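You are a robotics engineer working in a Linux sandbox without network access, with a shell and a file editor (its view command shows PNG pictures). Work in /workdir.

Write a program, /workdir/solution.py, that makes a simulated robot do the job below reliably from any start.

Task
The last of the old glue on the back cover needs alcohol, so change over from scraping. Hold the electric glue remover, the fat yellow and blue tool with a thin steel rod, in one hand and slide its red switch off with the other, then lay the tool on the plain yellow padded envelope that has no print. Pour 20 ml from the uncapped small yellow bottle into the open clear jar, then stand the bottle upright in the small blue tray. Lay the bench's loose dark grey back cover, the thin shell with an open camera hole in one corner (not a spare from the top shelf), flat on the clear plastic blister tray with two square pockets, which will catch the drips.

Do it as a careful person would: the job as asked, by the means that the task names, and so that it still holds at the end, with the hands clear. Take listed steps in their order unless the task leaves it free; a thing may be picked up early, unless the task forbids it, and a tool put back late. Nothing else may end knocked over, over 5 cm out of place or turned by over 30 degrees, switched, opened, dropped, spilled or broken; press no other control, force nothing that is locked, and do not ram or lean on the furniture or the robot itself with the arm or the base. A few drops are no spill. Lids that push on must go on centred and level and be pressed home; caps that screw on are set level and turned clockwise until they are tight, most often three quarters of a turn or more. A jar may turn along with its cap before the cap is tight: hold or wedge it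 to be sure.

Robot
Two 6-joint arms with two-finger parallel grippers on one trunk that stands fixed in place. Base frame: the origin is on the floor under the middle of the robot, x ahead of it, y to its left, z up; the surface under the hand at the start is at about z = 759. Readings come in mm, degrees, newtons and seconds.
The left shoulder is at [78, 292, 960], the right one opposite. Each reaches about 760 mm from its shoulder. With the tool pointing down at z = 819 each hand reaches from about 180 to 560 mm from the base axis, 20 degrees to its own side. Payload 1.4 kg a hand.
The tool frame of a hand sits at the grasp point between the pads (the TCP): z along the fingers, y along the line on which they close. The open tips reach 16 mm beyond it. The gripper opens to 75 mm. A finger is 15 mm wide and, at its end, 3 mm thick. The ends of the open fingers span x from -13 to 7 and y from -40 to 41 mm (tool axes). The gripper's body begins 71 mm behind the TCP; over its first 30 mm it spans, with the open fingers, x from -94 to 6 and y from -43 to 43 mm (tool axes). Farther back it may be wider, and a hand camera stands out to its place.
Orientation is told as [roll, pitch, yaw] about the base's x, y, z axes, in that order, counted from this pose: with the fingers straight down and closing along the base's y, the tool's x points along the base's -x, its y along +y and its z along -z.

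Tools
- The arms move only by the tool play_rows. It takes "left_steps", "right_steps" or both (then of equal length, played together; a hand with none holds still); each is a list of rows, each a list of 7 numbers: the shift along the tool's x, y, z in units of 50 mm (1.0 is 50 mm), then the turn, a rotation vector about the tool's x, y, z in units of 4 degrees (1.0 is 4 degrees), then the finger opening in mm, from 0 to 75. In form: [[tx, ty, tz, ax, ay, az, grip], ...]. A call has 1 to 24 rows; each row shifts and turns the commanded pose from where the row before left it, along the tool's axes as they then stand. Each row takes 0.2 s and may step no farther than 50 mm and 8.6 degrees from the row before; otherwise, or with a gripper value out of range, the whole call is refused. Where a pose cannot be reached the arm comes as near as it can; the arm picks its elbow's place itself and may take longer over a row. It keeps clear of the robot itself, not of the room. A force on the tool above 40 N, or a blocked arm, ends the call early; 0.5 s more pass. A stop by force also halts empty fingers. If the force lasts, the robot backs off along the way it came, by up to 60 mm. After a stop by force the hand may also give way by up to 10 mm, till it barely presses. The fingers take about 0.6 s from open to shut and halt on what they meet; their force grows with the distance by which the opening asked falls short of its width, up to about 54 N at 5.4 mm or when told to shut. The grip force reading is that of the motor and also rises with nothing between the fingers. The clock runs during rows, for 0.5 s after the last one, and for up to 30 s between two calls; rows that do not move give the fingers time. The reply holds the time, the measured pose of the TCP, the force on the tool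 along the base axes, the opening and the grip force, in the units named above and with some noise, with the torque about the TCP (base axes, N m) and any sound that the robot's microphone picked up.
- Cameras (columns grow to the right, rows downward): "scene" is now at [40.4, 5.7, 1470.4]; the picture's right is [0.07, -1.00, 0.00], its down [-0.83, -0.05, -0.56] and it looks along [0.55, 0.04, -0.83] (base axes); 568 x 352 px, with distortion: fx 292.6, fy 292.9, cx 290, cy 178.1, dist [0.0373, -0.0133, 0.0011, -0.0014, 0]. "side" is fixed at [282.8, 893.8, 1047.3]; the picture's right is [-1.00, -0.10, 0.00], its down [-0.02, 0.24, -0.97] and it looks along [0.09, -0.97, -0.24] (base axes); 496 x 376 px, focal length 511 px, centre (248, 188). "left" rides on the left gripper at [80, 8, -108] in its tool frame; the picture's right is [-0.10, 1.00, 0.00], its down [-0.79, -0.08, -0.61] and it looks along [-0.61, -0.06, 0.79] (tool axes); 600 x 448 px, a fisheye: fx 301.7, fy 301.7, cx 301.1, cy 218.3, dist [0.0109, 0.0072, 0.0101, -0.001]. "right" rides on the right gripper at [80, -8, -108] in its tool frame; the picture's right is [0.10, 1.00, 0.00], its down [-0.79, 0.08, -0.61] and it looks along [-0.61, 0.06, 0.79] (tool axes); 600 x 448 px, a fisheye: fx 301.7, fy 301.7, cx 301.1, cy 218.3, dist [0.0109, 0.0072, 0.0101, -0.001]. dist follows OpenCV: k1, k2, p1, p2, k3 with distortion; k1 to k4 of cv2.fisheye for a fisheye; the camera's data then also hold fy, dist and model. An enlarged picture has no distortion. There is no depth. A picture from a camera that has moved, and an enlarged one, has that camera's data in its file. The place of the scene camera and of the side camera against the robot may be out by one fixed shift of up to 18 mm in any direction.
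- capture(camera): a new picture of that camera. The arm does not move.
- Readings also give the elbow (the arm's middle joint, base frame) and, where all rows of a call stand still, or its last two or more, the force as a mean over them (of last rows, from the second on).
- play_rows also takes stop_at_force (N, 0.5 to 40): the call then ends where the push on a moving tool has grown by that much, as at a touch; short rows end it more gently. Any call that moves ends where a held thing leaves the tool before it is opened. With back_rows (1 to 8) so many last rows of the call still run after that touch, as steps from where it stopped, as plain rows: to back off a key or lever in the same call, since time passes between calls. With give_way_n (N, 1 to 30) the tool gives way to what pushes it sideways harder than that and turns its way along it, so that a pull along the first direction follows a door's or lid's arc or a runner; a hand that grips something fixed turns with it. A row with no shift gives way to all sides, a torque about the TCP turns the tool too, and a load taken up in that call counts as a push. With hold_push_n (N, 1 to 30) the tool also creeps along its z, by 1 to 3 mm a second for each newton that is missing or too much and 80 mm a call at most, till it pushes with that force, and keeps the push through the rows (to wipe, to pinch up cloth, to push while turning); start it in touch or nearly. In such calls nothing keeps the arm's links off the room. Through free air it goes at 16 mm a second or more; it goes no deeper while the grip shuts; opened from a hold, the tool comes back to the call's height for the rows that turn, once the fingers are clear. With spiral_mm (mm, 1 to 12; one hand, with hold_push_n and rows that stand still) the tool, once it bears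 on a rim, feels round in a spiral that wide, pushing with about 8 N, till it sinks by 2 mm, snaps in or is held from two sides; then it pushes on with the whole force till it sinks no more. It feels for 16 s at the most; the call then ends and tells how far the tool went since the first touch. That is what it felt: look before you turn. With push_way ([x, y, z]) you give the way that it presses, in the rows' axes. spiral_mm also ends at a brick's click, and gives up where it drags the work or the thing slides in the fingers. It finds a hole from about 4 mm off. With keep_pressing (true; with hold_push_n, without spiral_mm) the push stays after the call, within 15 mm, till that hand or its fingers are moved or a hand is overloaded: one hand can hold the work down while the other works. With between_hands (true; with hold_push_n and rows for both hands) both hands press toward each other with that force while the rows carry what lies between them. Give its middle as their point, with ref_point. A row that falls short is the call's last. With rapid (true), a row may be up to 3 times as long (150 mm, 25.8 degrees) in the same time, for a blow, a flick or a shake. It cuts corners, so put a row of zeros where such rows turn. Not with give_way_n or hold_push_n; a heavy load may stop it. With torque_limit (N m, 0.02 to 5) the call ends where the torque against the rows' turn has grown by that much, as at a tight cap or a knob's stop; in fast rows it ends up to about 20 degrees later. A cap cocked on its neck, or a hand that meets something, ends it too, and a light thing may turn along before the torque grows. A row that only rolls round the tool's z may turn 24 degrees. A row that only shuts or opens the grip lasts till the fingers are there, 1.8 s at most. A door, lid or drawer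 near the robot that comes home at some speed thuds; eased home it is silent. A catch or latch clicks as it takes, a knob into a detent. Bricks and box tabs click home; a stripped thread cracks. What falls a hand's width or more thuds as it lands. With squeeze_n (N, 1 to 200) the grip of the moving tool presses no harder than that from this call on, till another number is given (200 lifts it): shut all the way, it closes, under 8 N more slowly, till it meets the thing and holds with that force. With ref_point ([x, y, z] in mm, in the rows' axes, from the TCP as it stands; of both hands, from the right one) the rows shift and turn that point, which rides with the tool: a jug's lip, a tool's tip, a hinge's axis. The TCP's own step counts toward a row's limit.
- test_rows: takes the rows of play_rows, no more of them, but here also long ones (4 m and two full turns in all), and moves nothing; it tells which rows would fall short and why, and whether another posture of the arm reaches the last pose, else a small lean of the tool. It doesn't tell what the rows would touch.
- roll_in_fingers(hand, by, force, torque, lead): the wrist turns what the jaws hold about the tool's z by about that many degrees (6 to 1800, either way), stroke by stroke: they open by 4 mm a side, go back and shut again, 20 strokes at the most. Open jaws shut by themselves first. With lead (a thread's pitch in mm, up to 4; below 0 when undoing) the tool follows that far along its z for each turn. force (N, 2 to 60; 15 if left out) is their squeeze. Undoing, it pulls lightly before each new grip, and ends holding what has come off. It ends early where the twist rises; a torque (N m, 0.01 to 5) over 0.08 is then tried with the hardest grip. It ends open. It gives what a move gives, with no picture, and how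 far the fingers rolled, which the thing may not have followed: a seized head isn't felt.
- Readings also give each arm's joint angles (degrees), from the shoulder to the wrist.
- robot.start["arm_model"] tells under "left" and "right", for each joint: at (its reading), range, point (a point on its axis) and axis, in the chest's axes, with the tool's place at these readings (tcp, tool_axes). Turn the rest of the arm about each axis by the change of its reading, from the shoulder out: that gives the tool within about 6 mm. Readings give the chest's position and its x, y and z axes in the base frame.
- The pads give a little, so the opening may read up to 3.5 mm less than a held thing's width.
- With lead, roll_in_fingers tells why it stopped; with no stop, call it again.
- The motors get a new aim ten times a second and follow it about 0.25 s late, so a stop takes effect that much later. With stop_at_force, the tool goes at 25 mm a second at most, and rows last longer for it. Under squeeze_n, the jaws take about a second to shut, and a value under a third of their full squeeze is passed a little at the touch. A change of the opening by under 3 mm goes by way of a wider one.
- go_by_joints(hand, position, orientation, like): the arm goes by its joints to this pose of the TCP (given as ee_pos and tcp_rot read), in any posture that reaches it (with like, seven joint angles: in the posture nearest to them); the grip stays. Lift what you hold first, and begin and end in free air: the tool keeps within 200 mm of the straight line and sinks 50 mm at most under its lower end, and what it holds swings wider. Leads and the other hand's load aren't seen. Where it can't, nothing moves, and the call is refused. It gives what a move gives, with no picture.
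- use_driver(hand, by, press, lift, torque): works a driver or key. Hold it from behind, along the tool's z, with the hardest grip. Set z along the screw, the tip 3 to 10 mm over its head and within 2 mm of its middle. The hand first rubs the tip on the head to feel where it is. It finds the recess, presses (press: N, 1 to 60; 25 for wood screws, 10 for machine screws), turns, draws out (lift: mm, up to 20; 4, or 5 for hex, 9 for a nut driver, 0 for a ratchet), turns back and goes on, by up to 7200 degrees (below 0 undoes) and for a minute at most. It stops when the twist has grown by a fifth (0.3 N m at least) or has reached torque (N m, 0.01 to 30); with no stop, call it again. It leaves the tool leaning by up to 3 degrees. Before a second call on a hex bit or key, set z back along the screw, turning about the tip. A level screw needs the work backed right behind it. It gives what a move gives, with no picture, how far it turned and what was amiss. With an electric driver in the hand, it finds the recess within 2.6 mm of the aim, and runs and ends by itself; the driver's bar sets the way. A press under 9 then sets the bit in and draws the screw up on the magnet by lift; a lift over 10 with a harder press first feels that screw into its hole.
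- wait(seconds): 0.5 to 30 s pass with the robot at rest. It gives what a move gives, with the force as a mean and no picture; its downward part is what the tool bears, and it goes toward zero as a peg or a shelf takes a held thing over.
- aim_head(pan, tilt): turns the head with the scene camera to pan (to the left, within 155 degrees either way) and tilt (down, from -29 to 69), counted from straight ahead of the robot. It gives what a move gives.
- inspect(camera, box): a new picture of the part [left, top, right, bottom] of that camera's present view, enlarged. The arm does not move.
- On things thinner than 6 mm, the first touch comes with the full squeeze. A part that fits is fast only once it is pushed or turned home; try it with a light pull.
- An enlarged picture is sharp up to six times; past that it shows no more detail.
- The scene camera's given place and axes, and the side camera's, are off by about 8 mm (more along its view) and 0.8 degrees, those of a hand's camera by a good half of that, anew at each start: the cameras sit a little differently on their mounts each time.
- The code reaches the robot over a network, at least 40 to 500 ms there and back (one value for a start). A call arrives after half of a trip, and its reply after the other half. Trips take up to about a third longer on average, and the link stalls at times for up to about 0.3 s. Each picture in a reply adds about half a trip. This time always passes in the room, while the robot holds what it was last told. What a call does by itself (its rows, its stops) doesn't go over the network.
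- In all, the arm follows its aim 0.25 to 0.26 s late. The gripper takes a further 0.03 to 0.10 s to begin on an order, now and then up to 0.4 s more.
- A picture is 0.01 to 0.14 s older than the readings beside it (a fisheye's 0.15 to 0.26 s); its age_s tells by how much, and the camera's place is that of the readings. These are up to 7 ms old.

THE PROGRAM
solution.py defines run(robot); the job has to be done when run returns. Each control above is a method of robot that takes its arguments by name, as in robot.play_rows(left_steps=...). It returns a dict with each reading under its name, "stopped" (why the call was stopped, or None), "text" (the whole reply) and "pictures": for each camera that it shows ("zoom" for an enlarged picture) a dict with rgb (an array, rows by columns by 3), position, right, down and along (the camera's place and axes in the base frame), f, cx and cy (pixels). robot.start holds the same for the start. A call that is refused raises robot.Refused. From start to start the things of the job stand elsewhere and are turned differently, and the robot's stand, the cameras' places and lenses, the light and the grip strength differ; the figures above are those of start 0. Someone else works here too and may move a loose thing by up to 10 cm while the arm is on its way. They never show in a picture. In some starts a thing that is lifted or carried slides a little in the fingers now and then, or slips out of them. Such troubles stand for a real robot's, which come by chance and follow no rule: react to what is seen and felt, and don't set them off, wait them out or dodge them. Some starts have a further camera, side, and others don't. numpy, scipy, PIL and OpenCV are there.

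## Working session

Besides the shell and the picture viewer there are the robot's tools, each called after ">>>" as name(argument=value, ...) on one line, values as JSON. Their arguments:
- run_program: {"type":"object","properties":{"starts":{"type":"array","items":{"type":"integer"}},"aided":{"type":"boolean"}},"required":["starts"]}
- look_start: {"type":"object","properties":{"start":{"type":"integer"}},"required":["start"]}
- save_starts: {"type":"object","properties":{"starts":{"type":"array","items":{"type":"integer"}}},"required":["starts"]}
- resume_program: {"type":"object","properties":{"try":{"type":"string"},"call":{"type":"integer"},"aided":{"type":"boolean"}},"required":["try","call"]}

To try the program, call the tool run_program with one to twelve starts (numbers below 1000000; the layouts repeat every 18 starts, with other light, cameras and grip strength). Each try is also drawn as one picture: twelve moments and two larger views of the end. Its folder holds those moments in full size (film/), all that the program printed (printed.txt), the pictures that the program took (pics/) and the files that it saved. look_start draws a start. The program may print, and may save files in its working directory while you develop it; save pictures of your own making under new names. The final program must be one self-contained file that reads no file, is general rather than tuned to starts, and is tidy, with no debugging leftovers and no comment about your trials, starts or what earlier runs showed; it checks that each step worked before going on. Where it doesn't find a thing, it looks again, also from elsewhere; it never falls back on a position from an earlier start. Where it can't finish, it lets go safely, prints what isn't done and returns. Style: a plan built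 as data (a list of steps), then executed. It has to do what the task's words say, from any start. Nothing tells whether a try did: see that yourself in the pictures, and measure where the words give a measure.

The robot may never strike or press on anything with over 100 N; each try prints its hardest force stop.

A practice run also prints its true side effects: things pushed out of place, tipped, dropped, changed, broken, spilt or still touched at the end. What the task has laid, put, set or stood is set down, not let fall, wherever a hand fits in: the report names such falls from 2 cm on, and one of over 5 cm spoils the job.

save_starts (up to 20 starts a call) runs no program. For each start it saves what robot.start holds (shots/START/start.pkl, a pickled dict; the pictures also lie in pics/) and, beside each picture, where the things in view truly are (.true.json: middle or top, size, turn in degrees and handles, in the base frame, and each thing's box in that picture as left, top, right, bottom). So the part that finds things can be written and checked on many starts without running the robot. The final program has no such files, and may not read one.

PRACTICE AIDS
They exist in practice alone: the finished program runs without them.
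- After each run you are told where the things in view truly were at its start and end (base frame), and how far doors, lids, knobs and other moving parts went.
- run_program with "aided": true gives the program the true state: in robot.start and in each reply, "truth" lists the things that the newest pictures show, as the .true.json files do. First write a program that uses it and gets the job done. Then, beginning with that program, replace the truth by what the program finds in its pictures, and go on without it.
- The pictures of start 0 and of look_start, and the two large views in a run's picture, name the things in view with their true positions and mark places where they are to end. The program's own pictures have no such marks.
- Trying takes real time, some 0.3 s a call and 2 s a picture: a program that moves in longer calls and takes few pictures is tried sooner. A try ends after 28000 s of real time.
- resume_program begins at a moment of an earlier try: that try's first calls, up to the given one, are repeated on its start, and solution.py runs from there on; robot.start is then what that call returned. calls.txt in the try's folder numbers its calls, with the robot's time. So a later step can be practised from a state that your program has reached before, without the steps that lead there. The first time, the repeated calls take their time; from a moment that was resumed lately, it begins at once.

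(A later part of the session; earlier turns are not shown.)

```bash
cd /workdir/dev; cat b_arm.py
```

```text
# ---------------------------------------------------------------- arms

UPPER_ARM, FOREARM, CRANK, WRIST_LINK = 264.0, 252.2, 13.76, 74.0
WRIST = np.array([-44.0, 0.0, -166.4])      # where the last two joint axes meet, tool frame
LIMITS = np.array([(-80, -40, 26, -85, -76, -115), (80, 120, 168, 85, 76, 115)])
PLATFORM_FRONT, PLATFORM_TOP = 172.0, 872.0    # with the margin that the arms keep from it
DEEPEST = 28.0                              # how far below its expected height a surface is felt for
FINGER = np.array([(5, 16, 3), (-6, 16, 3), (-20, -3, 6), (-35, -22, 9), (-48, -35, 16), (-60, -45, 20),
                   (-77, -52, 25), (-94, -55, 26), (-94, -68, 26), (-44, -68, 26), (6, -68, 26),
                   (6, -55, 26), (6, -38, 17), (6, -18, 8), (6, 0, 5)], float)    # x, z, thickness


def hand_spheres(opening, side):
    """The gripper as rows of x, y, z, radius in the tool frame."""
    rows = [(x, s * (opening / 2 + t * outer), z, 0) for x, z, t in FINGER for s in (-1, 1) for outer in (0, 1)]
    rows += [(x, y, z, 0) for x in (6, -19, -44, -69, -94) for y in (-43, -21, 0, 21, 43) for z in (-72, -90)]
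    rows += [(-44, 0, -105, 31), (-44, 0, -135, 31), (-44, 0, -166, 42), (-84, 0, -100, 16),
             (80, 8 * side, -108, 18), (50, 6 * side, -110, 8), (20, 4 * side, -112, 8)]
    return np.array(rows, float)


class Arm:
    def __init__(self, link, name):
        self.link, self.name = link, name
        self.side = 1 if name == "left" else -1
        self.shoulder = np.array(link.reading["chest position"]) + [60, 300 * self.side, 0]
        self.bias = np.eye(4)                # the hand's true turn against its reading, as the camera shows it
        self.aim = self.pose
        self.opening = 75.0

    @property
    def pose(self):
        reading = self.link.reading
        roll, pitch, yaw = reading[self.name + "_tcp_rot"]
        return shift(*reading[self.name + "_ee_pos"]) @ turn(z=yaw) @ turn(y=pitch) @ turn(x=roll) @ DOWN @ self.bias

    @property
    def width(self):
        return self.link.reading[self.name + "_gripper_width"]

    @property
    def squeeze(self):
        return self.link.reading[self.name + "_finger_force"]

    def level_by(self, seen):
        """Correct the hand's tilt by a thing that is known to stand level; returns the thing's corrected pose."""
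        before = self.pose
        correction = inv(before) @ put(turn(*np.degrees(np.cross(seen[:3, 2], [0, 0, 1]))) @ before, place(before))
        self.bias, self.aim = self.bias @ correction, self.aim @ correction
        return upright(self.pose @ inv(before) @ seen)

    def joints(self, poses):
        """Joint angles with the elbow up: azimuth, shoulder, elbow, wrist pitch, wrist swing, roll."""
        poses = poses @ inv(self.bias)
        x, z = poses[..., :3, 0], poses[..., :3, 2]
        way = place(poses) + poses[..., :3, :3] @ WRIST - self.shoulder
        out = unit(way * [1, 1, 0])
        across = np.cross([0, 0, 1], out)
        pitch = np.arctan2((z * out).sum(-1), z[..., 2]) % (2 * np.pi)
        swing = np.arcsin(np.clip((z * across).sum(-1), -1, 1))
        plain = np.cos(pitch)[..., None] * out - np.sin(pitch)[..., None] * [0, 0, 1]
        roll = np.arctan2((np.cross(plain, x) * z).sum(-1), (plain * x).sum(-1))
        reach = (way * out).sum(-1) - 20 - WRIST_LINK * np.sin(pitch)
        rise = way[..., 2] - WRIST_LINK * np.cos(pitch)
        bend = np.arccos(np.clip((reach ** 2 + rise ** 2 - UPPER_ARM ** 2 - FOREARM ** 2)
                                 / (2 * UPPER_ARM * FOREARM), -1, 1))
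        upper = np.arctan2(reach, rise) - np.arctan2(FOREARM * np.sin(bend), UPPER_ARM + FOREARM * np.cos(bend))
        elbow = bend + np.radians(CRANK)
        azimuth = np.arctan2(out[..., 1], out[..., 0])
        return np.degrees(np.stack([azimuth, upper, elbow, pitch - upper - elbow, swing, roll], -1))

    def forward(self, q):
        pose = shift(*self.shoulder) @ turn(z=q[0]) @ shift(x=20) @ turn(y=q[1]) @ shift(z=UPPER_ARM)
        pose = pose @ turn(y=q[2] - CRANK) @ shift(z=FOREARM) @ turn(y=q[3] + CRANK) @ shift(z=WRIST_LINK)
        return pose @ turn(x=-q[4]) @ turn(z=q[5]) @ shift(*-WRIST) @ self.bias

    def slack(self, poses):
        """Degrees left to the nearest joint limit; those of a nearly straight elbow give little reach."""
        q = self.joints(np.asarray(poses))
        return np.minimum((q - LIMITS[0]) * [1, 1, 0.5, 1, 1, 1], LIMITS[1] - q).min(-1)

    def spheres(self, poses, own):
        """Centres (poses x n x 3) and radii of the hand's own spheres, followed by five for the forearm."""
        q = np.radians(self.joints(poses))
        out = np.stack([np.cos(q[:, 0]), np.sin(q[:, 0]), 0 * q[:, 0]], -1)

        def along(angle):
            return np.sin(angle)[:, None] * out + np.cos(angle)[:, None] * [0, 0, 1]
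        elbow = self.shoulder + 20 * out + UPPER_ARM * along(q[:, 1])
        fore = FOREARM * along(q[:, 1] + q[:, 2] - np.radians(CRANK))
        links = np.stack([elbow + k * fore for k in (0, 0.25, 0.5, 0.75, 1)], 1)
        return np.concatenate([carry(poses, own[:, :3]), links], 1), np.r_[own[:, 3], [50] * 5]

    def body_gaps(self, spheres):
        """For each pose of the spheres, the least gap from hand and load to the robot's platform or the upper arm."""
        centres, radii, upper = spheres[0][:, :-5], spheres[1][:-5], spheres[0][:, -5:-4] - self.shoulder
        platform = np.maximum(centres[..., 0] - PLATFORM_FRONT, centres[..., 2] - PLATFORM_TOP)
        share = ((centres - self.shoulder) * upper).sum(-1, keepdims=True) / (upper ** 2).sum(-1, keepdims=True)
        beside = norm(centres - self.shoulder - share.clip(0, 1) * upper, axis=-1) - 73
        return (np.minimum(platform, beside) - radii).min(1)

    def arc(self, start, end, step):
        """Poses along the way by joints from start to end, without the start."""
        first, last = np.clip(self.joints(np.array([start, end])), *LIMITS)
        count = int(max(norm(place(end) - place(start)) / step, abs(last - first).max() / step * 5)) + 1
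        return [self.forward(first + (last - first) * k / count) for k in range(1, count + 1)]

    def follow(self, path, opening=None, **options):
        """Play the poses, one a row. Returns False where the arm was stopped or fell short."""
        if opening is not None:
            self.opening = float(opening)
        path = [pose for before, after in zip([self.aim, *path], path) for pose in straight(before, after, 48, 8.4)]
        for first in range(0, len(path), 24):
            rows = []
            for pose in path[first:first + 24]:
                step, self.aim = self.bias @ inv(self.aim) @ pose @ inv(self.bias), pose
                rows.append([*map(float, place(step) / 50), *map(float, turning(step) / 4), self.opening])
            reply = self.link.call("play_rows", **{self.name + "_steps": rows}, **options)
            if reply["stopped"] or "short" in reply["text"]:
                self.aim = self.pose
                return False
        return True

    def move(self, goal, step=20.0, **options):
        return self.follow(straight(self.aim, goal, step, step / 3), **options)

    def grip(self, opening, **options):
        self.follow([self.aim] * 3, opening, **options)

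    def toward(self, goal, share):
        """The aim that takes the hand this share of the way from where it reads to the goal."""
        gap, angle = place(goal) - place(self.pose), turning(goal @ inv(self.pose))
        return put(turn(*share * angle) @ self.aim, place(self.aim) + share * gap)

    def settle(self, goal, within=1.5, step=15.0, tries=6):
        """Go to the goal and take out what the soft joints leave between it and the reading."""
        for _ in range(tries):
            if norm(place(goal) - place(self.pose)) < within and norm(turning(goal @ inv(self.pose))) < 0.6 * within:
                break
            if not self.move(self.toward(goal, 0.9), step) or norm(place(self.aim) - place(self.pose)) > 22:
                break
        return norm(place(goal) - place(self.pose)) < 3 * within + 2

    def lower(self, goal, press=4.0):
        """Sink in short steps until the hand rests on something; returns how far above the goal that is.

        It rests when so many mm of asked way are lost. Sticking joints lose some too, so it takes more at the
        outset and high above the goal.
        """
        height, lost, moving = self.pose[2, 3] - goal[2, 3], 0.0, False
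        for _ in range(40):
            if height < -DEEPEST or lost >= (press + np.clip(0.7 * (height - 3), 0, 15) if moving else 22):
                break
            step, aim = np.clip(height / 2.5, 2.0, 10.0), self.toward(goal, 0.6 * (height > 3))
            if not self.move(shift(z=self.aim[2, 3] - aim[2, 3] - step) @ aim, 6):
                break
            sunk = height - (self.pose[2, 3] - goal[2, 3])
            height, moving = height - sunk, moving or sunk > 0.6 * step
            lost = lost + step - sunk if sunk < 0.4 * step else 0.0
        return height


class Link:
    """The robot and its newest readings."""

    def __init__(self, robot):
        self.robot, self.reading = robot, dict(robot.start)

    def call(self, control, **arguments):
        try:
            reply = getattr(self.robot, control)(**arguments)
        except self.robot.Refused as refusal:
            raise Trouble(f"{control} was refused: {refusal}")
        self.reading.update(reply)
        return reply
```

```bash
cd /workdir/dev; sed -n 1,420p e_job.py
```

```text
# ---------------------------------------------------------------- how each thing is handled

ROUND = [turn(z=yaw) for yaw in range(0, 360, 10)]
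OBSTACLES = ("jar", "bottle", "tray", "cap", "tool")
GENTLE, FIRM = 15, 200      # squeeze in N; a round thing that slips from a firm grip is shot away
Grip = namedtuple("Grip", "pose width opening squeeze near flaw")
GRIPS = {   # the TCP's pose in the thing's frame, width held, opening before, squeeze, height of the last look, demerit
    "tool": [Grip(shift(-28, 0, 20) @ downward(0, lean), 35, 52, GENTLE, 28, rank / 40)
             for rank, lean in enumerate((35, 30, 25, 40, 20, 45))],
    "bottle": [Grip(shift(z=53) @ downward(0, -33), 35, 75, GENTLE, 35, 0)],
    "cover": [Grip(shift(x, 51) @ downward(yaw, lean) @ shift(z=-16), width, width + 20, FIRM, 22,
                   flaw + abs(lean) / 150)      # across the strip on either side of the camera hole
              for x, width, flaw in ((17, 38, 0), (-33.5, 6, 0.5)) for lean in (0, 12, -12, 24, -24)
              for yaw in (90, -90)],
}
Support = namedtuple("Support", "rests leeway")
SUPPORTS = {    # the poses in which a thing may lie on it, best first; how far off the middle (x, y) it may end
    "envelope": Support([turn(z=way + skew) @ shift(-12, 0, 3) for skew in (0, 15, -15) for way in (90, -90)],
                        (25, 50)),
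    "tray": Support([shift(z=2) @ pose for pose in ROUND], (21, 9)),
    "blister": Support([turn(z=way + skew) @ shift(z=4) for skew in (0, 10, -10) for way in (0, 180)], (16, 20)),
}
SWITCH_FRONT, SWITCH_BACK, SWITCH_TRAVEL = 4.0, -4.0, 6.0       # along the glue remover, while it is on
LAMP = (-36.5, 0, 25)
POURS = [(way, spin) for spin in (40, -40, 25, -25, 0) for way in range(0, 360, 15)]
POUR_TILTS = (0, 45, 70, 95)
MOUTH = np.array([0.0, 0.0, 95.0])      # of the bottle
SWELL = 0.6                             # ml by which the stirred surface reads too high while the stream runs
GUSH = 2.0                              # ml that come at once when the stream starts afresh


def pouring(way, spin, tilt):
    """The bottle's pose in the jar's frame, tilted with its lip so far short of the middle as the stream carries."""
    lip = SHAPES["jar"].height + np.interp(tilt, (0, 30, 45, 60, 85), (125, 100, 72, 46, 24))
    return turn(z=way) @ shift(-13, 0, lip) @ turn(y=tilt) @ shift(-9) @ shift(*-MOUTH) @ turn(z=180 + spin)


def halfway(vantage, goal):
    """A pose on the way down from the vantage to the goal."""
    return shift(*0.55 * (place(vantage) - place(goal))[:2], 68) @ goal


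def gaps_between(first, second):
    """For each pose of the first set of spheres, the least gap to any pose of the second."""
    (centres, radii), (others, sizes) = first, second
    gaps = cdist(centres.reshape(-1, 3), others.reshape(-1, 3)) - np.tile(sizes, len(others))
    return (gaps.min(1).reshape(len(centres), -1) - radii).min(1)


# ---------------------------------------------------------------- moving and looking

class Bench:
    """Knows where the things are, finds them, and moves the hands among them."""

    def __init__(self, robot):
        self.link = Link(robot)
        self.arms = [Arm(self.link, name) for name in ("left", "right")]
        self.cameras = {arm: Camera(self.link, arm.name, robot.start["pictures"][arm.name], arm) for arm in self.arms}
        self.scene = None
        self.things, self.shapes = {}, dict(SHAPES)     # by name: its pose, and what it looks like at present
        self.missing, self.fallen = set(), set()        # names of what was searched for in vain, or left the hand
        self.held = self.hand = None                    # what is held, and by which arm
        self.grip = self.seat = None                    # how it is held, and its pose in the tool frame

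    def other(self, arm):
        return self.arms[arm is self.arms[0]]

    def bulk(self, arm, opened=False):
        """The hand and what it holds, as rows of x, y, z, radius in the tool frame; opened, as when it lets go."""
        if arm is not self.hand:
            return hand_spheres(arm.opening, arm.side)
        points = carry(self.seat, SHAPES[self.held].bulk)
        hand = hand_spheres(self.grip.opening if opened else self.grip.width, arm.side)
        return np.vstack([hand, np.c_[points, np.zeros(len(points))]])

    def gaps(self, name, spheres):
        """For each pose of the spheres, the least gap to the thing."""
        (centres, radii), foot = spheres, place(self.things[name])
        out = norm(centres[..., :2] - foot[:2], axis=-1) - self.shapes[name].radius
        up = centres[..., 2] - foot[2] - self.shapes[name].height
        return (np.where((out > 0) & (up > 0), np.hypot(out, up), np.maximum(out, up)) - radii).min(1)

    def room(self, arm, spheres, spare=None):
        """For each pose of the arm's spheres, the least gap to the things; one to the robot itself counts double."""
        names = set(OBSTACLES) & set(self.things) - {spare, self.held}
        return np.min([2 * arm.body_gaps(spheres)] + [self.gaps(name, spheres) for name in names], 0)

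    def ease(self, arm, ways, spare=None, opened=False):
        """For each way (a row of poses): 1 if it is well within reach and clear of things, below 0 if it is not."""
        poses = np.reshape(ways, (-1, 4, 4))
        room = self.room(arm, arm.spheres(poses, self.bulk(arm, opened)), spare)
        return np.minimum(arm.slack(poses) / 12, room / 30).reshape(len(ways), -1).min(1).clip(max=1)

    def access(self, arm, goals, name):
        """The ease of coming down on each of the goals at the thing."""
        return self.ease(arm, [[goal, shift(z=50) @ goal] for goal in goals], name, opened=True)

    def among_best(self, arm, goal, goals, name):
        ease = self.access(arm, [goal, *goals], name)
        return ease[0] > min(ease.max() - 0.2, 0.7)

    def choose(self, arm, goals, name):
        """The index of the best goal at the thing; of many, one that leaves the wrist near its middle."""
        cost = abs(arm.joints(np.array(goals))[:, 3:]).max(1) if len(goals) > 12 else 20 * np.arange(len(goals))
        return (self.access(arm, goals, name) - cost / 1000).argmax()

    def check_way(self, arm, goal, name):
        if self.access(arm, [goal], name)[0] < -0.2:
            raise Trouble(f"there is no clear way to the {name} within reach")

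    def travel(self, arm, goal):
        """Go up (and out, if the robot's body is near), across above the things, and down to the goal."""
        own, other = self.bulk(arm), self.other(arm)
        step, routes = 25 if arm is self.hand else 40, []
        heights = (130, 170, 210, 90, 0) if norm(place(goal) - place(arm.aim)) > 90 else (0, 130)
        for out, height in product((0, 70), heights):
            tops = [shift(out, 0, max(0, TABLE + height - (carry(pose, own[:, :3])[:, 2] - own[:, 3]).min())) @ pose
                    for pose in (arm.aim, goal)]
            stops = [arm.aim] + [top for top, end in zip(tops, (arm.aim, goal)) if not np.allclose(top, end)] + [goal]
            route = [pose for start, end in zip(stops, stops[1:]) for pose in arm.arc(start, end, step)]
            spheres = arm.spheres(np.array(route), own)
            beside = gaps_between(spheres, other.spheres(other.pose[None], self.bulk(other)))
            routes.append((min(self.room(arm, spheres).min(), beside.min() - 10, 30) - out / 20, route))
        if not arm.follow(max(routes, key=lambda item: item[0])[1]):
            raise Trouble(f"the {arm.name} arm was stopped on its way")

    def park(self, *arms):
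        for arm in arms:
            goal = shift(260, 470 * arm.side, 985) @ downward(10 * arm.side)
            if norm(place(goal) - place(arm.aim)) > 20:
                self.travel(arm, goal)

    def blockers(self, arm, load=True):
        """What hides a part of the hand camera's picture, as groups of points in the tool frame."""
        fingers = hand_spheres(arm.width, arm.side)[:4 * len(FINGER), :3]
        groups = [fingers[fingers[:, 1] * s > 0] for s in (-1, 1)]
        groups.append(np.array([(x, y, -70) for x in (6, -94) for y in (-43, 43)], float))
        return groups + ([carry(self.seat, SHAPES[self.held].points)] if load and arm is self.hand else [])

    def view(self, arm, points, margin, load=True):
        view = self.cameras[arm].view(points, margin)
        for group in self.blockers(arm, load):
            view.hide(carry(arm.pose, group))
        return view

    def outline(self, name):
        return carry(self.things[name], self.shapes[name].points)

    def prepare(self):
        """Move the hands out of the picture, find where their cameras sit by the fingers, and find the things."""
        self.park(*self.arms)
        for arm, camera in self.cameras.items():
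            shape, view = fingertips(arm.width), camera.view(carry(arm.pose, area(130, 130, 0)))
            seen = max((shape.fit(view, arm.pose @ shift(*offset), (6, 6, 6, 0.4, 0.4, 0.4))
                        for offset in product((-8, 0, 8), repeat=3)), key=lambda pose: shape.rank(view, pose))
            if shape.merit(view, seen) > 0.75:
                camera.seat = inv(seen) @ camera.pose
        self.link.call("aim_head", pan=0, tilt=58)
        self.scene = Camera(self.link, "scene", self.link.call("capture", camera="scene")["pictures"]["scene"])
        self.scene.view(area(200, 700, TABLE, 380))
        self.survey(list(SHAPES))

    def match(self, name, view, *search, floor=(TABLE, 60)):
        """The thing's best pose in the view, its merit and its shape; a fallen glue remover may lie any way up."""
        shapes = TOOL_SHAPES.values() if name == "tool" and name in self.fallen else [self.shapes[name]]
        return max(((*shape.find(view, *search, floor=floor), shape) for shape in shapes), key=lambda item: item[1])

    def survey(self, names):
        """Look for the things on the whole bench with the scene camera."""
        view = stitched([self.scene.view(area(330, 390, TABLE, x, y)) for x in (310, 620) for y in (-340, 20, 380)])
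        for name in SHAPES:
            if name in names:
                pose, merit, shape = self.match(name, view, shift(450, 30, TABLE), (320, 500), 180, (0,))
                if merit > 0.5:
                    self.things[name], self.shapes[name] = view.at_height(pose, TABLE), shape
            if name in ("envelope", "tool") and name in self.things and name != self.held:
                view.hide(self.outline(name))

    def sweep(self, name):
        """Look for the thing on the whole bench with the cameras of the free hands."""
        for arm in (arm for arm in self.arms if arm is not self.hand):
            self.park(self.other(arm))
            for x, y in ((330, 330), (480, 330), (480, 80), (330, 80)):
                self.travel(arm, shift(x, y * arm.side, 990) @ downward(0, -15))
                self.things[name] = shift(x, y * arm.side, TABLE)
                if self.spot(arm, name, 170, least=0.75):
                    return self.park(arm)
                del self.things[name]
        self.missing.add(name)

    def need(self, *names):
        """Search for those of the things whose place is not known."""
        for name in names:
            if name not in self.things and name not in self.missing:
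                self.park(*self.arms)
                self.survey([name])
                if name not in self.things:
                    self.sweep(name)
            if name not in self.things:
                raise Trouble(f"the {name} is not to be seen")

    def spot(self, arm, name, reach, swing=180, least=0.65, behind=None):
        """Look for the thing from where the hand is, and note where it stands.

        A thing that is partly behind another one does not show its height and tilt well, so these are kept.
        """
        view = self.view(arm, self.outline(name), reach)
        if behind not in (None, self.held):
            view.hide(self.outline(behind))
        floor = (self.things[name][2, 3], 30) if behind else (TABLE, 60)
        pose, merit, shape = self.match(name, view, self.things[name], reach, swing, floor=floor)
        if merit < least or pose[2, 2] < 0.95 or abs(pose[2, 3] - TABLE) > 45:
            return False
        if behind and merit < 0.9:
            pose = view.at_height(pose, floor[0])
        elif merit > 0.75 and not behind:
            pose = arm.level_by(pose)
        self.things[name], self.shapes[name] = upright(pose), shape
        return True

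    def vantages(self, arm, name, goal):
        """Poses above the goal from which the hand's camera sees the whole thing at a slant, best first."""
        back, aside, camera = unit(goal[:3, 0] * [1, 1, 0]), goal[:3, 1], self.cameras[arm]
        poses = np.array([shift(*x * back + y * aside + [0, 0, up]) @ goal @ turn(y=nod)
                          for up in (90, 130) for nod in (0, -20, 20) for x in (0, 50, -50, 100)
                          for y in (0, 60, -60, 110, -110, 160, -160)])
        seen = camera.share_seen(poses, self.outline(name), self.blockers(arm)).clip(max=0.92)
        slant = norm(unit(place(poses @ camera.seat) - place(self.things[name]))[:, :2], axis=1).clip(max=0.35)
        lowest = arm.spheres(poses, self.bulk(arm))[0][..., 2].min(1)
        far = norm(place(poses) - place(goal), axis=1) + 200 * norm(poses[:, :3, 2] - goal[:3, 2], axis=1)
        ways_down = [[halfway(pose, goal)] for pose in poses]
        ease = np.minimum(self.ease(arm, poses[:, None]), self.ease(arm, ways_down, name)).clip(max=0.7)
        score = 3 * seen + 1.5 * slant + 2 * ease + ramp(lowest - TABLE, 0, 110) - far / 600
        return poses[np.argsort(-score)]

    def look(self, arm, name, goal):
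        """Find the thing with the hand's camera: nearby, farther around, then from elsewhere.

        Where the hand will come near the jar, the jar's place is measured too.
        """
        vantages = self.vantages(arm, name, goal)
        elsewhere = vantages[norm(place(vantages) - place(vantages[0]), axis=1) > 70]
        for vantage in (vantages[0], elsewhere[0]):
            self.travel(arm, vantage)
            if self.spot(arm, name, 45) or self.spot(arm, name, 130):
                hand = arm.spheres(goal[None], self.bulk(arm))
                if name != "jar" and "jar" in self.things and self.gaps("jar", hand)[0] < 90:
                    self.spot(arm, "jar", 60, least=0.7, behind=name)
                return
        del self.things[name]
        raise Trouble(f"the {name} is not where it was seen")

    def check_hold(self):
        """Measure how the held thing sits in the fingers; raises where it has left them."""
        arm, name, shape = self.hand, self.held, SHAPES[self.held]
        guess = arm.pose @ self.seat
        if not 0.4 * self.grip.width < arm.width < self.grip.width + 12 or arm.squeeze < GENTLE / 3:
            self.things[name] = put(upright(guess), [*place(guess)[:2], TABLE])
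            self.held = self.hand = None
            self.fallen.add(name)
            arm.grip(75)
            raise Trouble(f"the {name} is not in the hand")
        if name == "bottle":    # seen from its mouth, before the fingers; only the outline's size tells how far it is
            view, depths = self.cameras[arm].view(carry(guess, shape.points), 15), (-10, 0, 10)
        else:
            view, depths = self.view(arm, carry(guess, shape.points), 15, load=False), (0,)
        ray = unit(place(guess) - place(view.pose))
        fits = [shape.fit(view, shift(*ray * depth) @ guess, (4, 4, 4, 5, 5, 5)) for depth in depths]
        if max(shape.rank(view, pose) for pose in fits) < 1.1:
            fits.append(shape.find(view, guess, 25, 20)[0])
        pose = max(fits, key=lambda pose: shape.rank(view, pose))
        if shape.merit(view, pose) > 0.6:
            self.seat = inv(arm.pose) @ pose


class Gauge:
    """Reads the level in the jar from the side, through the camera of a hand at rest."""
    shape, arc = jar_shape(front_arc(28.05, 3)), dotted(front_arc(JAR_RADIUS, 0))

    def __init__(self, camera, jar):
        eye = place(inv(jar) @ camera.pose)
        self.camera, self.jar = camera, jar @ turn(z=np.degrees(np.arctan2(eye[1], eye[0])))
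        self.level, self.sharpness = FIRST_LEVEL, 1.0

    def track(self, view):
        """Follow the jar as the hand creeps; its double wall allows near misses, so start afresh when in doubt."""
        jar, ray = self.shape.fit(view, self.jar, (1, 1, 1, 0.2, 0.2, 0.1), 1.0), place(self.jar) - place(view.pose)
        if self.shape.sharpness(view, jar) < 0.85 * self.sharpness:
            starts = [shift(*ray * depth) @ self.jar @ shift(0, y, z)
                      for depth in (-0.04, 0, 0.04) for y in (-1, 1) for z in (-2, 0, 2)]
            jar = max((self.shape.fit(view, start, (30, 30, 20, 3, 3, 0.1), 1.5) for start in starts),
                      key=lambda pose: self.shape.sharpness(view, pose))
            self.sharpness = max(self.shape.sharpness(view, jar), 0.4)
        return jar

    def read(self):
        """The volume in ml up to the clearest level line on the jar's near wall."""
        for _ in range(3):
            view = self.camera.view(carry(self.jar, self.shape.points), 10)
            jar, heights = self.track(view), np.arange(self.level - 2.5, 54, 0.1)
            dots = np.vstack([self.arc + [0, 0, z, 0, 0, 0] for z in heights])
            strength = view.profiles(np.c_[carry(jar, dots[:, :3]), dots[:, 3:] @ jar[:3, :3].T], np.zeros(1))[0]
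            strength = strength.reshape(len(heights), -1).mean(1)
            if min(strength.max(), self.shape.sharpness(view, jar)) > 0.3:
                top = (strength - 0.85 * strength.max()).clip(min=0) * (abs(heights - heights[strength.argmax()]) < 0.7)
                self.jar, self.level = jar, top @ heights / top.sum()
                return np.pi * JAR_RADIUS ** 2 * self.level / 1000
        raise Trouble("the level in the jar cannot be read")


# ---------------------------------------------------------------- the steps

class Job(Bench):
    def __init__(self, robot):
        super().__init__(robot)
        self.tried = Counter()          # how often each grip of each thing was tried
        self.first_volumes = []         # read in the jar before any pouring

    def stances(self, name):
        """The poses that the thing may be taken to have: a round one has many."""
        return self.things[name] @ np.array(ROUND[:1] if SHAPES[name].turns else ROUND)

    def like(self, name, expected):
        """The thing's pose; if it is round, turned as expected."""
        return self.things[name] if SHAPES[name].turns else put(expected, place(self.things[name]))

    def grip_merits(self, name, target):
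        """For each arm and grip: how well the thing can be taken and used with it, even if it nods in the fingers."""
        uses = [[[shift(z=up) @ pose for up in (0, 50)] for pose in poses]
                for poses in (self.stances(name), [self.things[target] @ rest for rest in SUPPORTS[target].rests])]
        if name == "bottle":
            uses.append([[self.things["jar"] @ pouring(*pour, tilt) for tilt in POUR_TILTS] for pour in POURS])
        merits = {}
        for (index, grip), arm in product(enumerate(GRIPS[name]), self.arms):
            ease = [np.mean([self.ease(arm, np.array(ways) @ grip.pose @ turn(y=nod), name) for nod in (-7, 0, 7)], 0)
                    .max() for ways in uses]
            merits[arm, index] = min(ease) + sum(ease) / 4 - grip.flaw - 0.3 * self.tried[name, arm, index]
        return merits

    def approach(self, name, target):
        """Choose arm and grip, and look at the thing from above. Returns them with the thing's pose."""
        for _ in range(6):
            merits = self.grip_merits(name, target)
            arm, index = max(merits, key=merits.get)
            self.park(self.other(arm))
            arm.opening, grip = GRIPS[name][index].opening, GRIPS[name][index].pose
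            expected = self.stances(name)[self.choose(arm, self.stances(name) @ grip, name)]
            self.look(arm, name, expected @ grip)
            found, merits = inv(expected) @ self.like(name, expected), self.grip_merits(name, target)
            if self.shapes[name] is not SHAPES[name]:
                self.roll_back(arm, grip)
            elif (norm(place(found)) < 45 and abs(heading(found)) < 20
                  and merits[arm, index] > max(merits.values()) - 0.4
                  and self.among_best(arm, expected @ found @ grip, self.stances(name) @ grip, name)):
                self.tried[name, arm, index] += 1
                self.check_way(arm, expected @ found @ grip, name)
                return arm, GRIPS[name][index], expected
        raise Trouble(f"the {name} does not lie ready to be taken")

    def take(self, name, target):
        """Pick the thing up so that it can later be set down on the target."""
        self.need(name, target, *["jar"] * (name == "bottle"))
        arm, grip, stance = self.approach(name, target)
        for up, reach in ((70, 25), (grip.near, 12)):
            for _ in range(3):
                stance = self.like(name, stance)
                arm.settle(shift(z=up) @ stance @ grip.pose, 2.5, 25)
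                if not (self.spot(arm, name, reach, 10) or up > grip.near and self.spot(arm, name, 110, 20)):
                    raise Trouble(f"the {name} is no longer where it was seen")
                if norm(place(self.things[name]) - place(stance)) < 20:
                    break
        stance = self.like(name, stance)
        arm.settle(shift(z=grip.near - 6) @ stance @ grip.pose)
        if not (arm.lower(stance @ grip.pose) < 14 if name == "cover" else arm.settle(stance @ grip.pose, 1.5, 8)):
            arm.move(shift(z=70) @ arm.aim)
            raise Trouble(f"the fingers did not get round the {name}")
        self.held, self.hand, self.grip, self.seat = name, arm, grip, inv(arm.pose) @ stance
        self.fallen.discard(name)
        arm.grip(0, squeeze_n=grip.squeeze)
        for up, step in ((25, 6), (50, 15)):
            arm.move(shift(z=up) @ arm.aim, step)
            self.check_hold()

    def roll_back(self, arm, grip):
        """Nudge the glue remover, which lies on its side, with the shut fingers so that its switch comes up."""
        def tip(y, z):
            return self.things["tool"] @ put(grip, (-20, y, z)) @ shift(z=-16)
        arm.settle(tip(0, 80), 3, 25)
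        self.spot(arm, "tool", 20, 10)
        way = np.sign(next(roll for roll, shape in TOOL_SHAPES.items() if shape is self.shapes["tool"]))
        arm.grip(0)
        for y, z in ((-31, 50), (-31, 22), (4, 22), (-6, 70)):
            arm.settle(tip(way * y, z), 2, 6)
        self.things["tool"] = self.things["tool"] @ shift(y=20 * way)

    def lay(self, name, target):
        """Set the held thing down on the target, let go, and see that it lies there."""
        self.need(target)
        arm, support = self.hand, SUPPORTS[target]

        def goals():
            return [self.things[target] @ rest @ inv(self.seat) for rest in support.rests]

        def astray(pose):
            return (abs(place(inv(self.things[target]) @ pose)[:2]) > support.leeway).any()
        for _ in range(3):
            expected = goals()[self.choose(arm, goals(), target)]
            self.look(arm, target, expected)
            index = np.argmin([norm(turning(inv(expected) @ goal)) for goal in goals()])
            goal = goals()[index]
            if norm(place(goal) - place(expected)) < 50 and self.among_best(arm, goal, goals(), target):
                break
        self.check_way(arm, goal, target)
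        for aside in (True, False):
            self.travel(arm, halfway(arm.pose, goals()[index]) if aside else shift(z=48) @ goals()[index])
            self.check_hold()
            self.spot(arm, target, 20, 10, 0.55, behind=name)
        arm.settle(shift(z=38) @ goals()[index], 2)
```

```bash
cd /workdir/dev; sed -n 420,700p e_job.py; cat f_plan.py
```

```text
        arm.settle(shift(z=38) @ goals()[index], 2)
        height = arm.lower(goals()[index])
        self.spot(arm, target, 12, 10, 0.55, behind=name)
        if abs(height) > DEEPEST or astray(arm.pose @ self.seat):
            arm.move(shift(z=60) @ arm.aim)
            raise Trouble(f"the {name} did not come to rest on the {target}")
        self.let_go()
        if not self.spot(arm, name, 25, 20):
            self.look(arm, name, shift(z=-60) @ arm.aim)
        self.things[target][2, 3] = self.things[name][2, 3] - support.rests[0][2, 3]
        if not self.spot(arm, target, 30, 10, 0.6, behind=name):
            self.spot(arm, target, 120, behind=name)
        if astray(self.things[name]):
            raise Trouble(f"the {name} does not lie well on the {target}")

    def let_go(self):
        arm, name = self.hand, self.held
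        self.things[name] = upright(arm.pose @ self.seat)
        self.held = self.hand = None
        arm.grip(min(arm.width + 8, 75))
        arm.grip(self.grip.opening)
        arm.move(shift(z=30) @ arm.aim, 8)
        arm.move(shift(z=55) @ arm.aim)

    def meeting(self, holder, pusher):
        """Where to hold the glue remover, and the pusher's pose in its frame with the tip at the switch."""
        lean = np.clip(85 - np.degrees(np.arccos(-self.seat[2, 2])), 45, 62)
        pushes = [shift(SWITCH_FRONT, 0, 25) @ turn(y=lean) @ downward(yaw) @ shift(3, 0, -16) for yaw in (90, -90)]
        options = [(shift(x, y, z) @ turn(z=yaw), push) for z in (910, 940) for x in (400, 360, 440)
                   for y in (0, 60, -60) for yaw in range(-120, 121, 15) for push in pushes]
        holding = self.ease(holder, [[spot @ inv(self.seat)] for spot, _ in options])
        pushing = self.ease(pusher, [[spot @ shift(x, 0, z) @ push for x, z in ((-15, 0), (60, 60))]
                                     for spot, push in options])
        return options[np.minimum(holding, pushing).argmax()]

    def see_switch(self, pusher, tool, reach):
        """The held glue remover's pose as the pusher sees it, and whether its switch is off (None if hidden)."""
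        shape = SHAPES["tool"]
        view = self.view(pusher, carry(tool, shape.points), reach)
        tool, merit = shape.find(view, tool, reach, 15)
        if merit < 0.4:
            raise Trouble("the glue remover is not to be seen in the other hand")
        slot = np.arange(-16, 8, 0.2)
        points = np.stack([np.c_[slot, np.full((len(slot), 2), (y, 27.5))] for y in (-1.5, 0, 1.5)])
        red = slot[view.sample(tint(view.rgb, "red"), view.pixels(carry(tool, points))).mean(0) > 0.5]
        return tool, red.min() < SWITCH_BACK - 0.75 * SWITCH_TRAVEL if len(red) > 12 else None

    def lamp_lit(self, pusher, tool):
        """Whether the glue remover's lamp, a white spot in a faint green glow, shows."""
        view = self.view(pusher, carry(tool, SHAPES["tool"].points), 15)
        red, green, blue = cv2.split(view.rgb)
        white = ramp(np.minimum(red, blue), 0.55, 0.7)
        glow = ramp(green - np.maximum(red, blue), 0.02, 0.06) * ramp(green, 0.35, 0.25)
        both = cv2.GaussianBlur(white, (0, 0), 4) * cv2.GaussianBlur(glow, (0, 0), 4)
        around = np.vstack([ring(radius, 0) for radius in range(1, 22)]) + LAMP
        return view.sample(both, view.pixels(carry(tool, around))).max() > 0.02

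    def switch_off(self):
        """Slide the held glue remover's switch back with the shut fingers of the other hand."""
        holder, pusher = self.hand, self.other(self.hand)
        spot, push = self.meeting(holder, pusher)
        self.travel(holder, spot @ inv(self.seat))
        holder.grip(0, squeeze_n=FIRM)
        self.check_hold()
        holder.settle(spot @ inv(self.seat), 3)
        pusher.opening, tool = 0.0, holder.pose @ self.seat
        self.travel(pusher, tool @ shift(70, 0, 70) @ push)
        try:
            for effort in (1, 2, 3, None):
                for x, z, reach in ((40, 40, 40), (20, 20, 15)):
                    pusher.settle(tool @ shift(x, 0, z) @ push, 2.5)
                    tool, off = self.see_switch(pusher, tool, reach)
                if off:
                    return
                if effort:
                    self.stroke(pusher, tool, push, effort)
            raise Trouble("the switch stays on")
        finally:
            pusher.move(tool @ shift(80, 0, 70) @ push)
            pusher.opening = 75.0
            self.park(pusher)

    def stroke(self, pusher, tool, push, effort):
        """Set the fingertip down before the switch, draw it backward until the lamp goes out, and lift it off.

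        Both arms give way under the push, so the way that is asked is far longer than the switch's.
        """
        seat, start = inv(self.hand.pose) @ tool, shift(x=7) @ push
        pusher.settle(tool @ shift(z=14) @ start)
        pusher.lower(tool @ start, 1 + 2 * effort)
        for drawn in range(6, 66, 6):
            ahead, astray, _ = place(inv(self.hand.pose @ seat) @ pusher.pose) - place(start)
            dark = drawn >= 21 * effort and not self.lamp_lit(pusher, self.hand.pose @ seat)
            pusher.move(tool @ shift(-6, np.clip(-0.7 * astray, -4, 4)) @ inv(tool) @ pusher.aim, 2)
            if dark or ahead < -34:
                break
        pusher.move(tool @ shift(0.5 * drawn, 0, 16) @ inv(tool) @ pusher.aim, 8)

    def pour_places(self, arm, watcher):
        """The best way to tilt the bottle, and the best pose for the other hand to watch the jar from."""
        jar, eye = self.things["jar"], self.cameras[watcher].seat
        ways = np.array([[jar @ pouring(*pour, tilt) @ inv(self.seat) for tilt in POUR_TILTS] for pour in POURS])
        clear = self.gaps("jar", arm.spheres(ways.reshape(-1, 4, 4), self.bulk(arm))).reshape(len(ways), -1).min(1)
        merits = np.minimum(self.ease(arm, ways, "jar"), clear / 14) + 0.6 * self.cameras[arm].share_seen(
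            ways[:, 2], self.outline("jar"), self.blockers(arm))
        options = []
        for far in (330, 400, 470):
            posts = np.array([jar @ shift(z=30) @ downward(yaw, lean) @ shift(*-place(eye @ shift(z=far)))
                              for lean in (24, 16) for yaw in range(0, 360, 15)])
            posts = posts[np.argsort(-watcher.slack(posts))[:16]]
            sight = np.array([(*place(eye @ shift(z=depth)), 8) for depth in np.arange(150, far - 45, 20)])
            centres, radii = watcher.spheres(posts, np.vstack([self.bulk(watcher), sight]))
            ease = np.minimum(watcher.slack(posts) / 8, self.room(watcher, (centres, radii), "jar") / 20).clip(max=1)
            for index in np.argsort(-merits)[:12]:
                apart = gaps_between((centres, radii), arm.spheres(ways[index], self.bulk(arm)))
                scores = merits[index] + np.minimum(ease, apart / 50) - far / 2000 - 0.1 * (posts[:, 2, 2] < -0.94)
                options.append((scores.max(), POURS[index], posts[scores.argmax()]))
        return max(options, key=lambda item: item[0])[1:]

    def watch(self, watcher, post):
        """Bring the free hand's camera to the post and set a gauge up on the jar."""
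        for up in (0, 25, -20):
            self.travel(watcher, shift(z=up) @ post)
            self.link.call("wait", seconds=1)
            view = self.view(watcher, np.vstack([self.outline("jar") + [0, 0, z] for z in (-50, 50)]), 80)
            jar, merit = self.shapes["jar"].find(view, self.things["jar"], 130, depths=np.linspace(-0.32, 0.32, 9))
            if merit > 0.6:
                return Gauge(self.cameras[watcher], jar)
        raise Trouble("the jar is not to be seen from the side")

    def pour(self, amount):
        """Pour so many ml from the held bottle into the jar, while the other hand's camera watches the level."""
        self.need("jar")
        arm, watcher = self.hand, self.other(self.hand)

        def goal(tilt):
            return self.things["jar"] @ pouring(*way, tilt) @ inv(self.seat)
        way, post = self.pour_places(arm, watcher)
        self.look(arm, "jar", shift(z=-60) @ goal(0))
        arm.grip(0, squeeze_n=FIRM)
        self.check_hold()
        way, post = self.pour_places(arm, watcher)
        self.travel(arm, shift(z=25) @ goal(25))
        try:
            self.meter(self.watch(watcher, post), goal, amount)
        finally:
            self.park(watcher)

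    def meter(self, gauge, goal, amount):
        """Tilt the bottle little by little until the amount is in the jar; goal gives the hand's pose for a tilt."""
        arm, tilt, marks = self.hand, 25.0, []

        def tilt_by(angle, step):
            nonlocal tilt
            stops = tilt + np.linspace(0, angle, int(abs(angle) / step) + 2)[1:]
            path, tilt = [goal(stop) @ inv(goal(tilt)) @ arm.aim for stop in stops], tilt + angle
            return arm.follow(path)

        def measure():
            """How much is still to be poured, and how fast it flows."""
            marks.append((self.link.reading["t"], tilt, gauge.read()))
            self.shapes["jar"] = jar_shape(ring(JAR_RADIUS, gauge.level))
            (then, _, before), (now, _, volume) = marks[-2:][0], marks[-1]
            self.first_volumes = [*self.first_volumes, volume][:5]
            return amount + np.median(self.first_volumes) - volume, (volume - before) / max(now - then, 1)

        def advance(left):
            """Tilt on; as long as nothing flows, with the lip brought over the jar afresh, at first in wide steps."""
            nonlocal tilt
            if not any(at > tilt - 11 and volume < marks[-1][2] - 1.5 for _, at, volume in marks):
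                self.check_hold()
                if not (self.spot(arm, "jar", 15, least=0.6) or tilt > 60 or self.spot(arm, "jar", 60)):
                    raise Trouble("the jar is not to be seen under the bottle")
                if tilt < 68:
                    tilt += np.interp(tilt, (45, 65), (10, 5))
                    arm.settle(goal(tilt), 2.5, 8, 3)
                    return True
                gap = carry(goal(tilt) @ self.seat, MOUTH) - carry(arm.pose @ self.seat, MOUTH)
                if norm(gap) > 3:
                    arm.move(shift(*0.6 * gap.clip(-10, 10)) @ arm.aim, 4)
            return tilt_by(np.clip(left / 7, 0.5, 1.5), 2)

        try:
            left, rate = measure()
            for _ in range(4):
                while left + SWELL * (rate > 0.3) > max(1.2 * rate, GUSH / 2):
                    if rate > left / 12 + 0.1:
                        self.link.call("wait", seconds=0.5)
                    elif tilt > 115 or not advance(left):
                        raise Trouble(f"only {amount - left:.0f} ml could be poured")
                    left, rate = measure()
                tilt_by(-14, 6)
                self.link.call("wait", seconds=2)
                left, rate = measure()[0], 0.0
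                if left < 0.6 * GUSH:
                    break
                tilt_by(11, 3)
        finally:
            if self.held:
                tilt_by(-tilt, 7)
        print(f"{'Done' if abs(left) < 4 else 'Not done exactly'}: {amount - left:.1f} of {amount} ml poured")

    def clear_away(self):
        """Set down what is still held on a free spot, and take the hands out of the way."""
        if self.held:
            arm, name = self.hand, self.held
            self.park(self.other(arm))
            poses = [put(self.things[name], [*place(self.things[name])[:2], TABLE]) @ pose for pose in ROUND]
            goals = [pose @ inv(self.seat) for pose in (poses[:1] if SHAPES[name].turns else poses)]
            goal = goals[self.ease(arm, [[goal] for goal in goals]).argmax()]
            self.travel(arm, shift(z=50) @ goal)
            arm.lower(shift(z=-15) @ goal)
            self.let_go()
        self.park(*self.arms)


# ---------------------------------------------------------------- the plan

Step = namedtuple("Step", "text holding action arguments")
TOOL, BOTTLE, COVER = ("tool", "envelope"), ("bottle", "tray"), ("cover", "blister")    # a thing and where it goes
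PLAN = [
    Step("find the things", None, Job.prepare, ()),
    Step("slide the glue remover's switch off", TOOL, Job.switch_off, ()),
    Step("lay the glue remover on the envelope", TOOL, Job.lay, TOOL),
    Step("pour 20 ml into the jar", BOTTLE, Job.pour, (20,)),
    Step("stand the bottle in the blue tray", BOTTLE, Job.lay, BOTTLE),
    Step("lay the back cover on the blister tray", COVER, Job.lay, COVER),
    Step("take the hands clear", None, Job.clear_away, ()),
]
ATTEMPTS = 6


def carry_out(job, step):
    """Do the step, first picking up what it needs in the hand; returns None, or why it could not be done.

    Where it keeps failing, the thing is put back and taken afresh.
    """
    for attempt in range(ATTEMPTS):
        try:
            if step.holding and (job.held != step.holding[0] or attempt in (2, 4)):
                if job.held:
                    job.clear_away()
                job.take(*step.holding)
            return step.action(job, *step.arguments)
        except (Trouble, LookupError, ValueError, cv2.error) as trouble:    # the latter from a useless picture
            reason = str(trouble) or type(trouble).__name__
    return reason


def run(robot):
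    job = Job(robot)
    for step in PLAN:
        reason = carry_out(job, step)
        if reason:
            print(f"Not done: {step.text} ({reason})")
```

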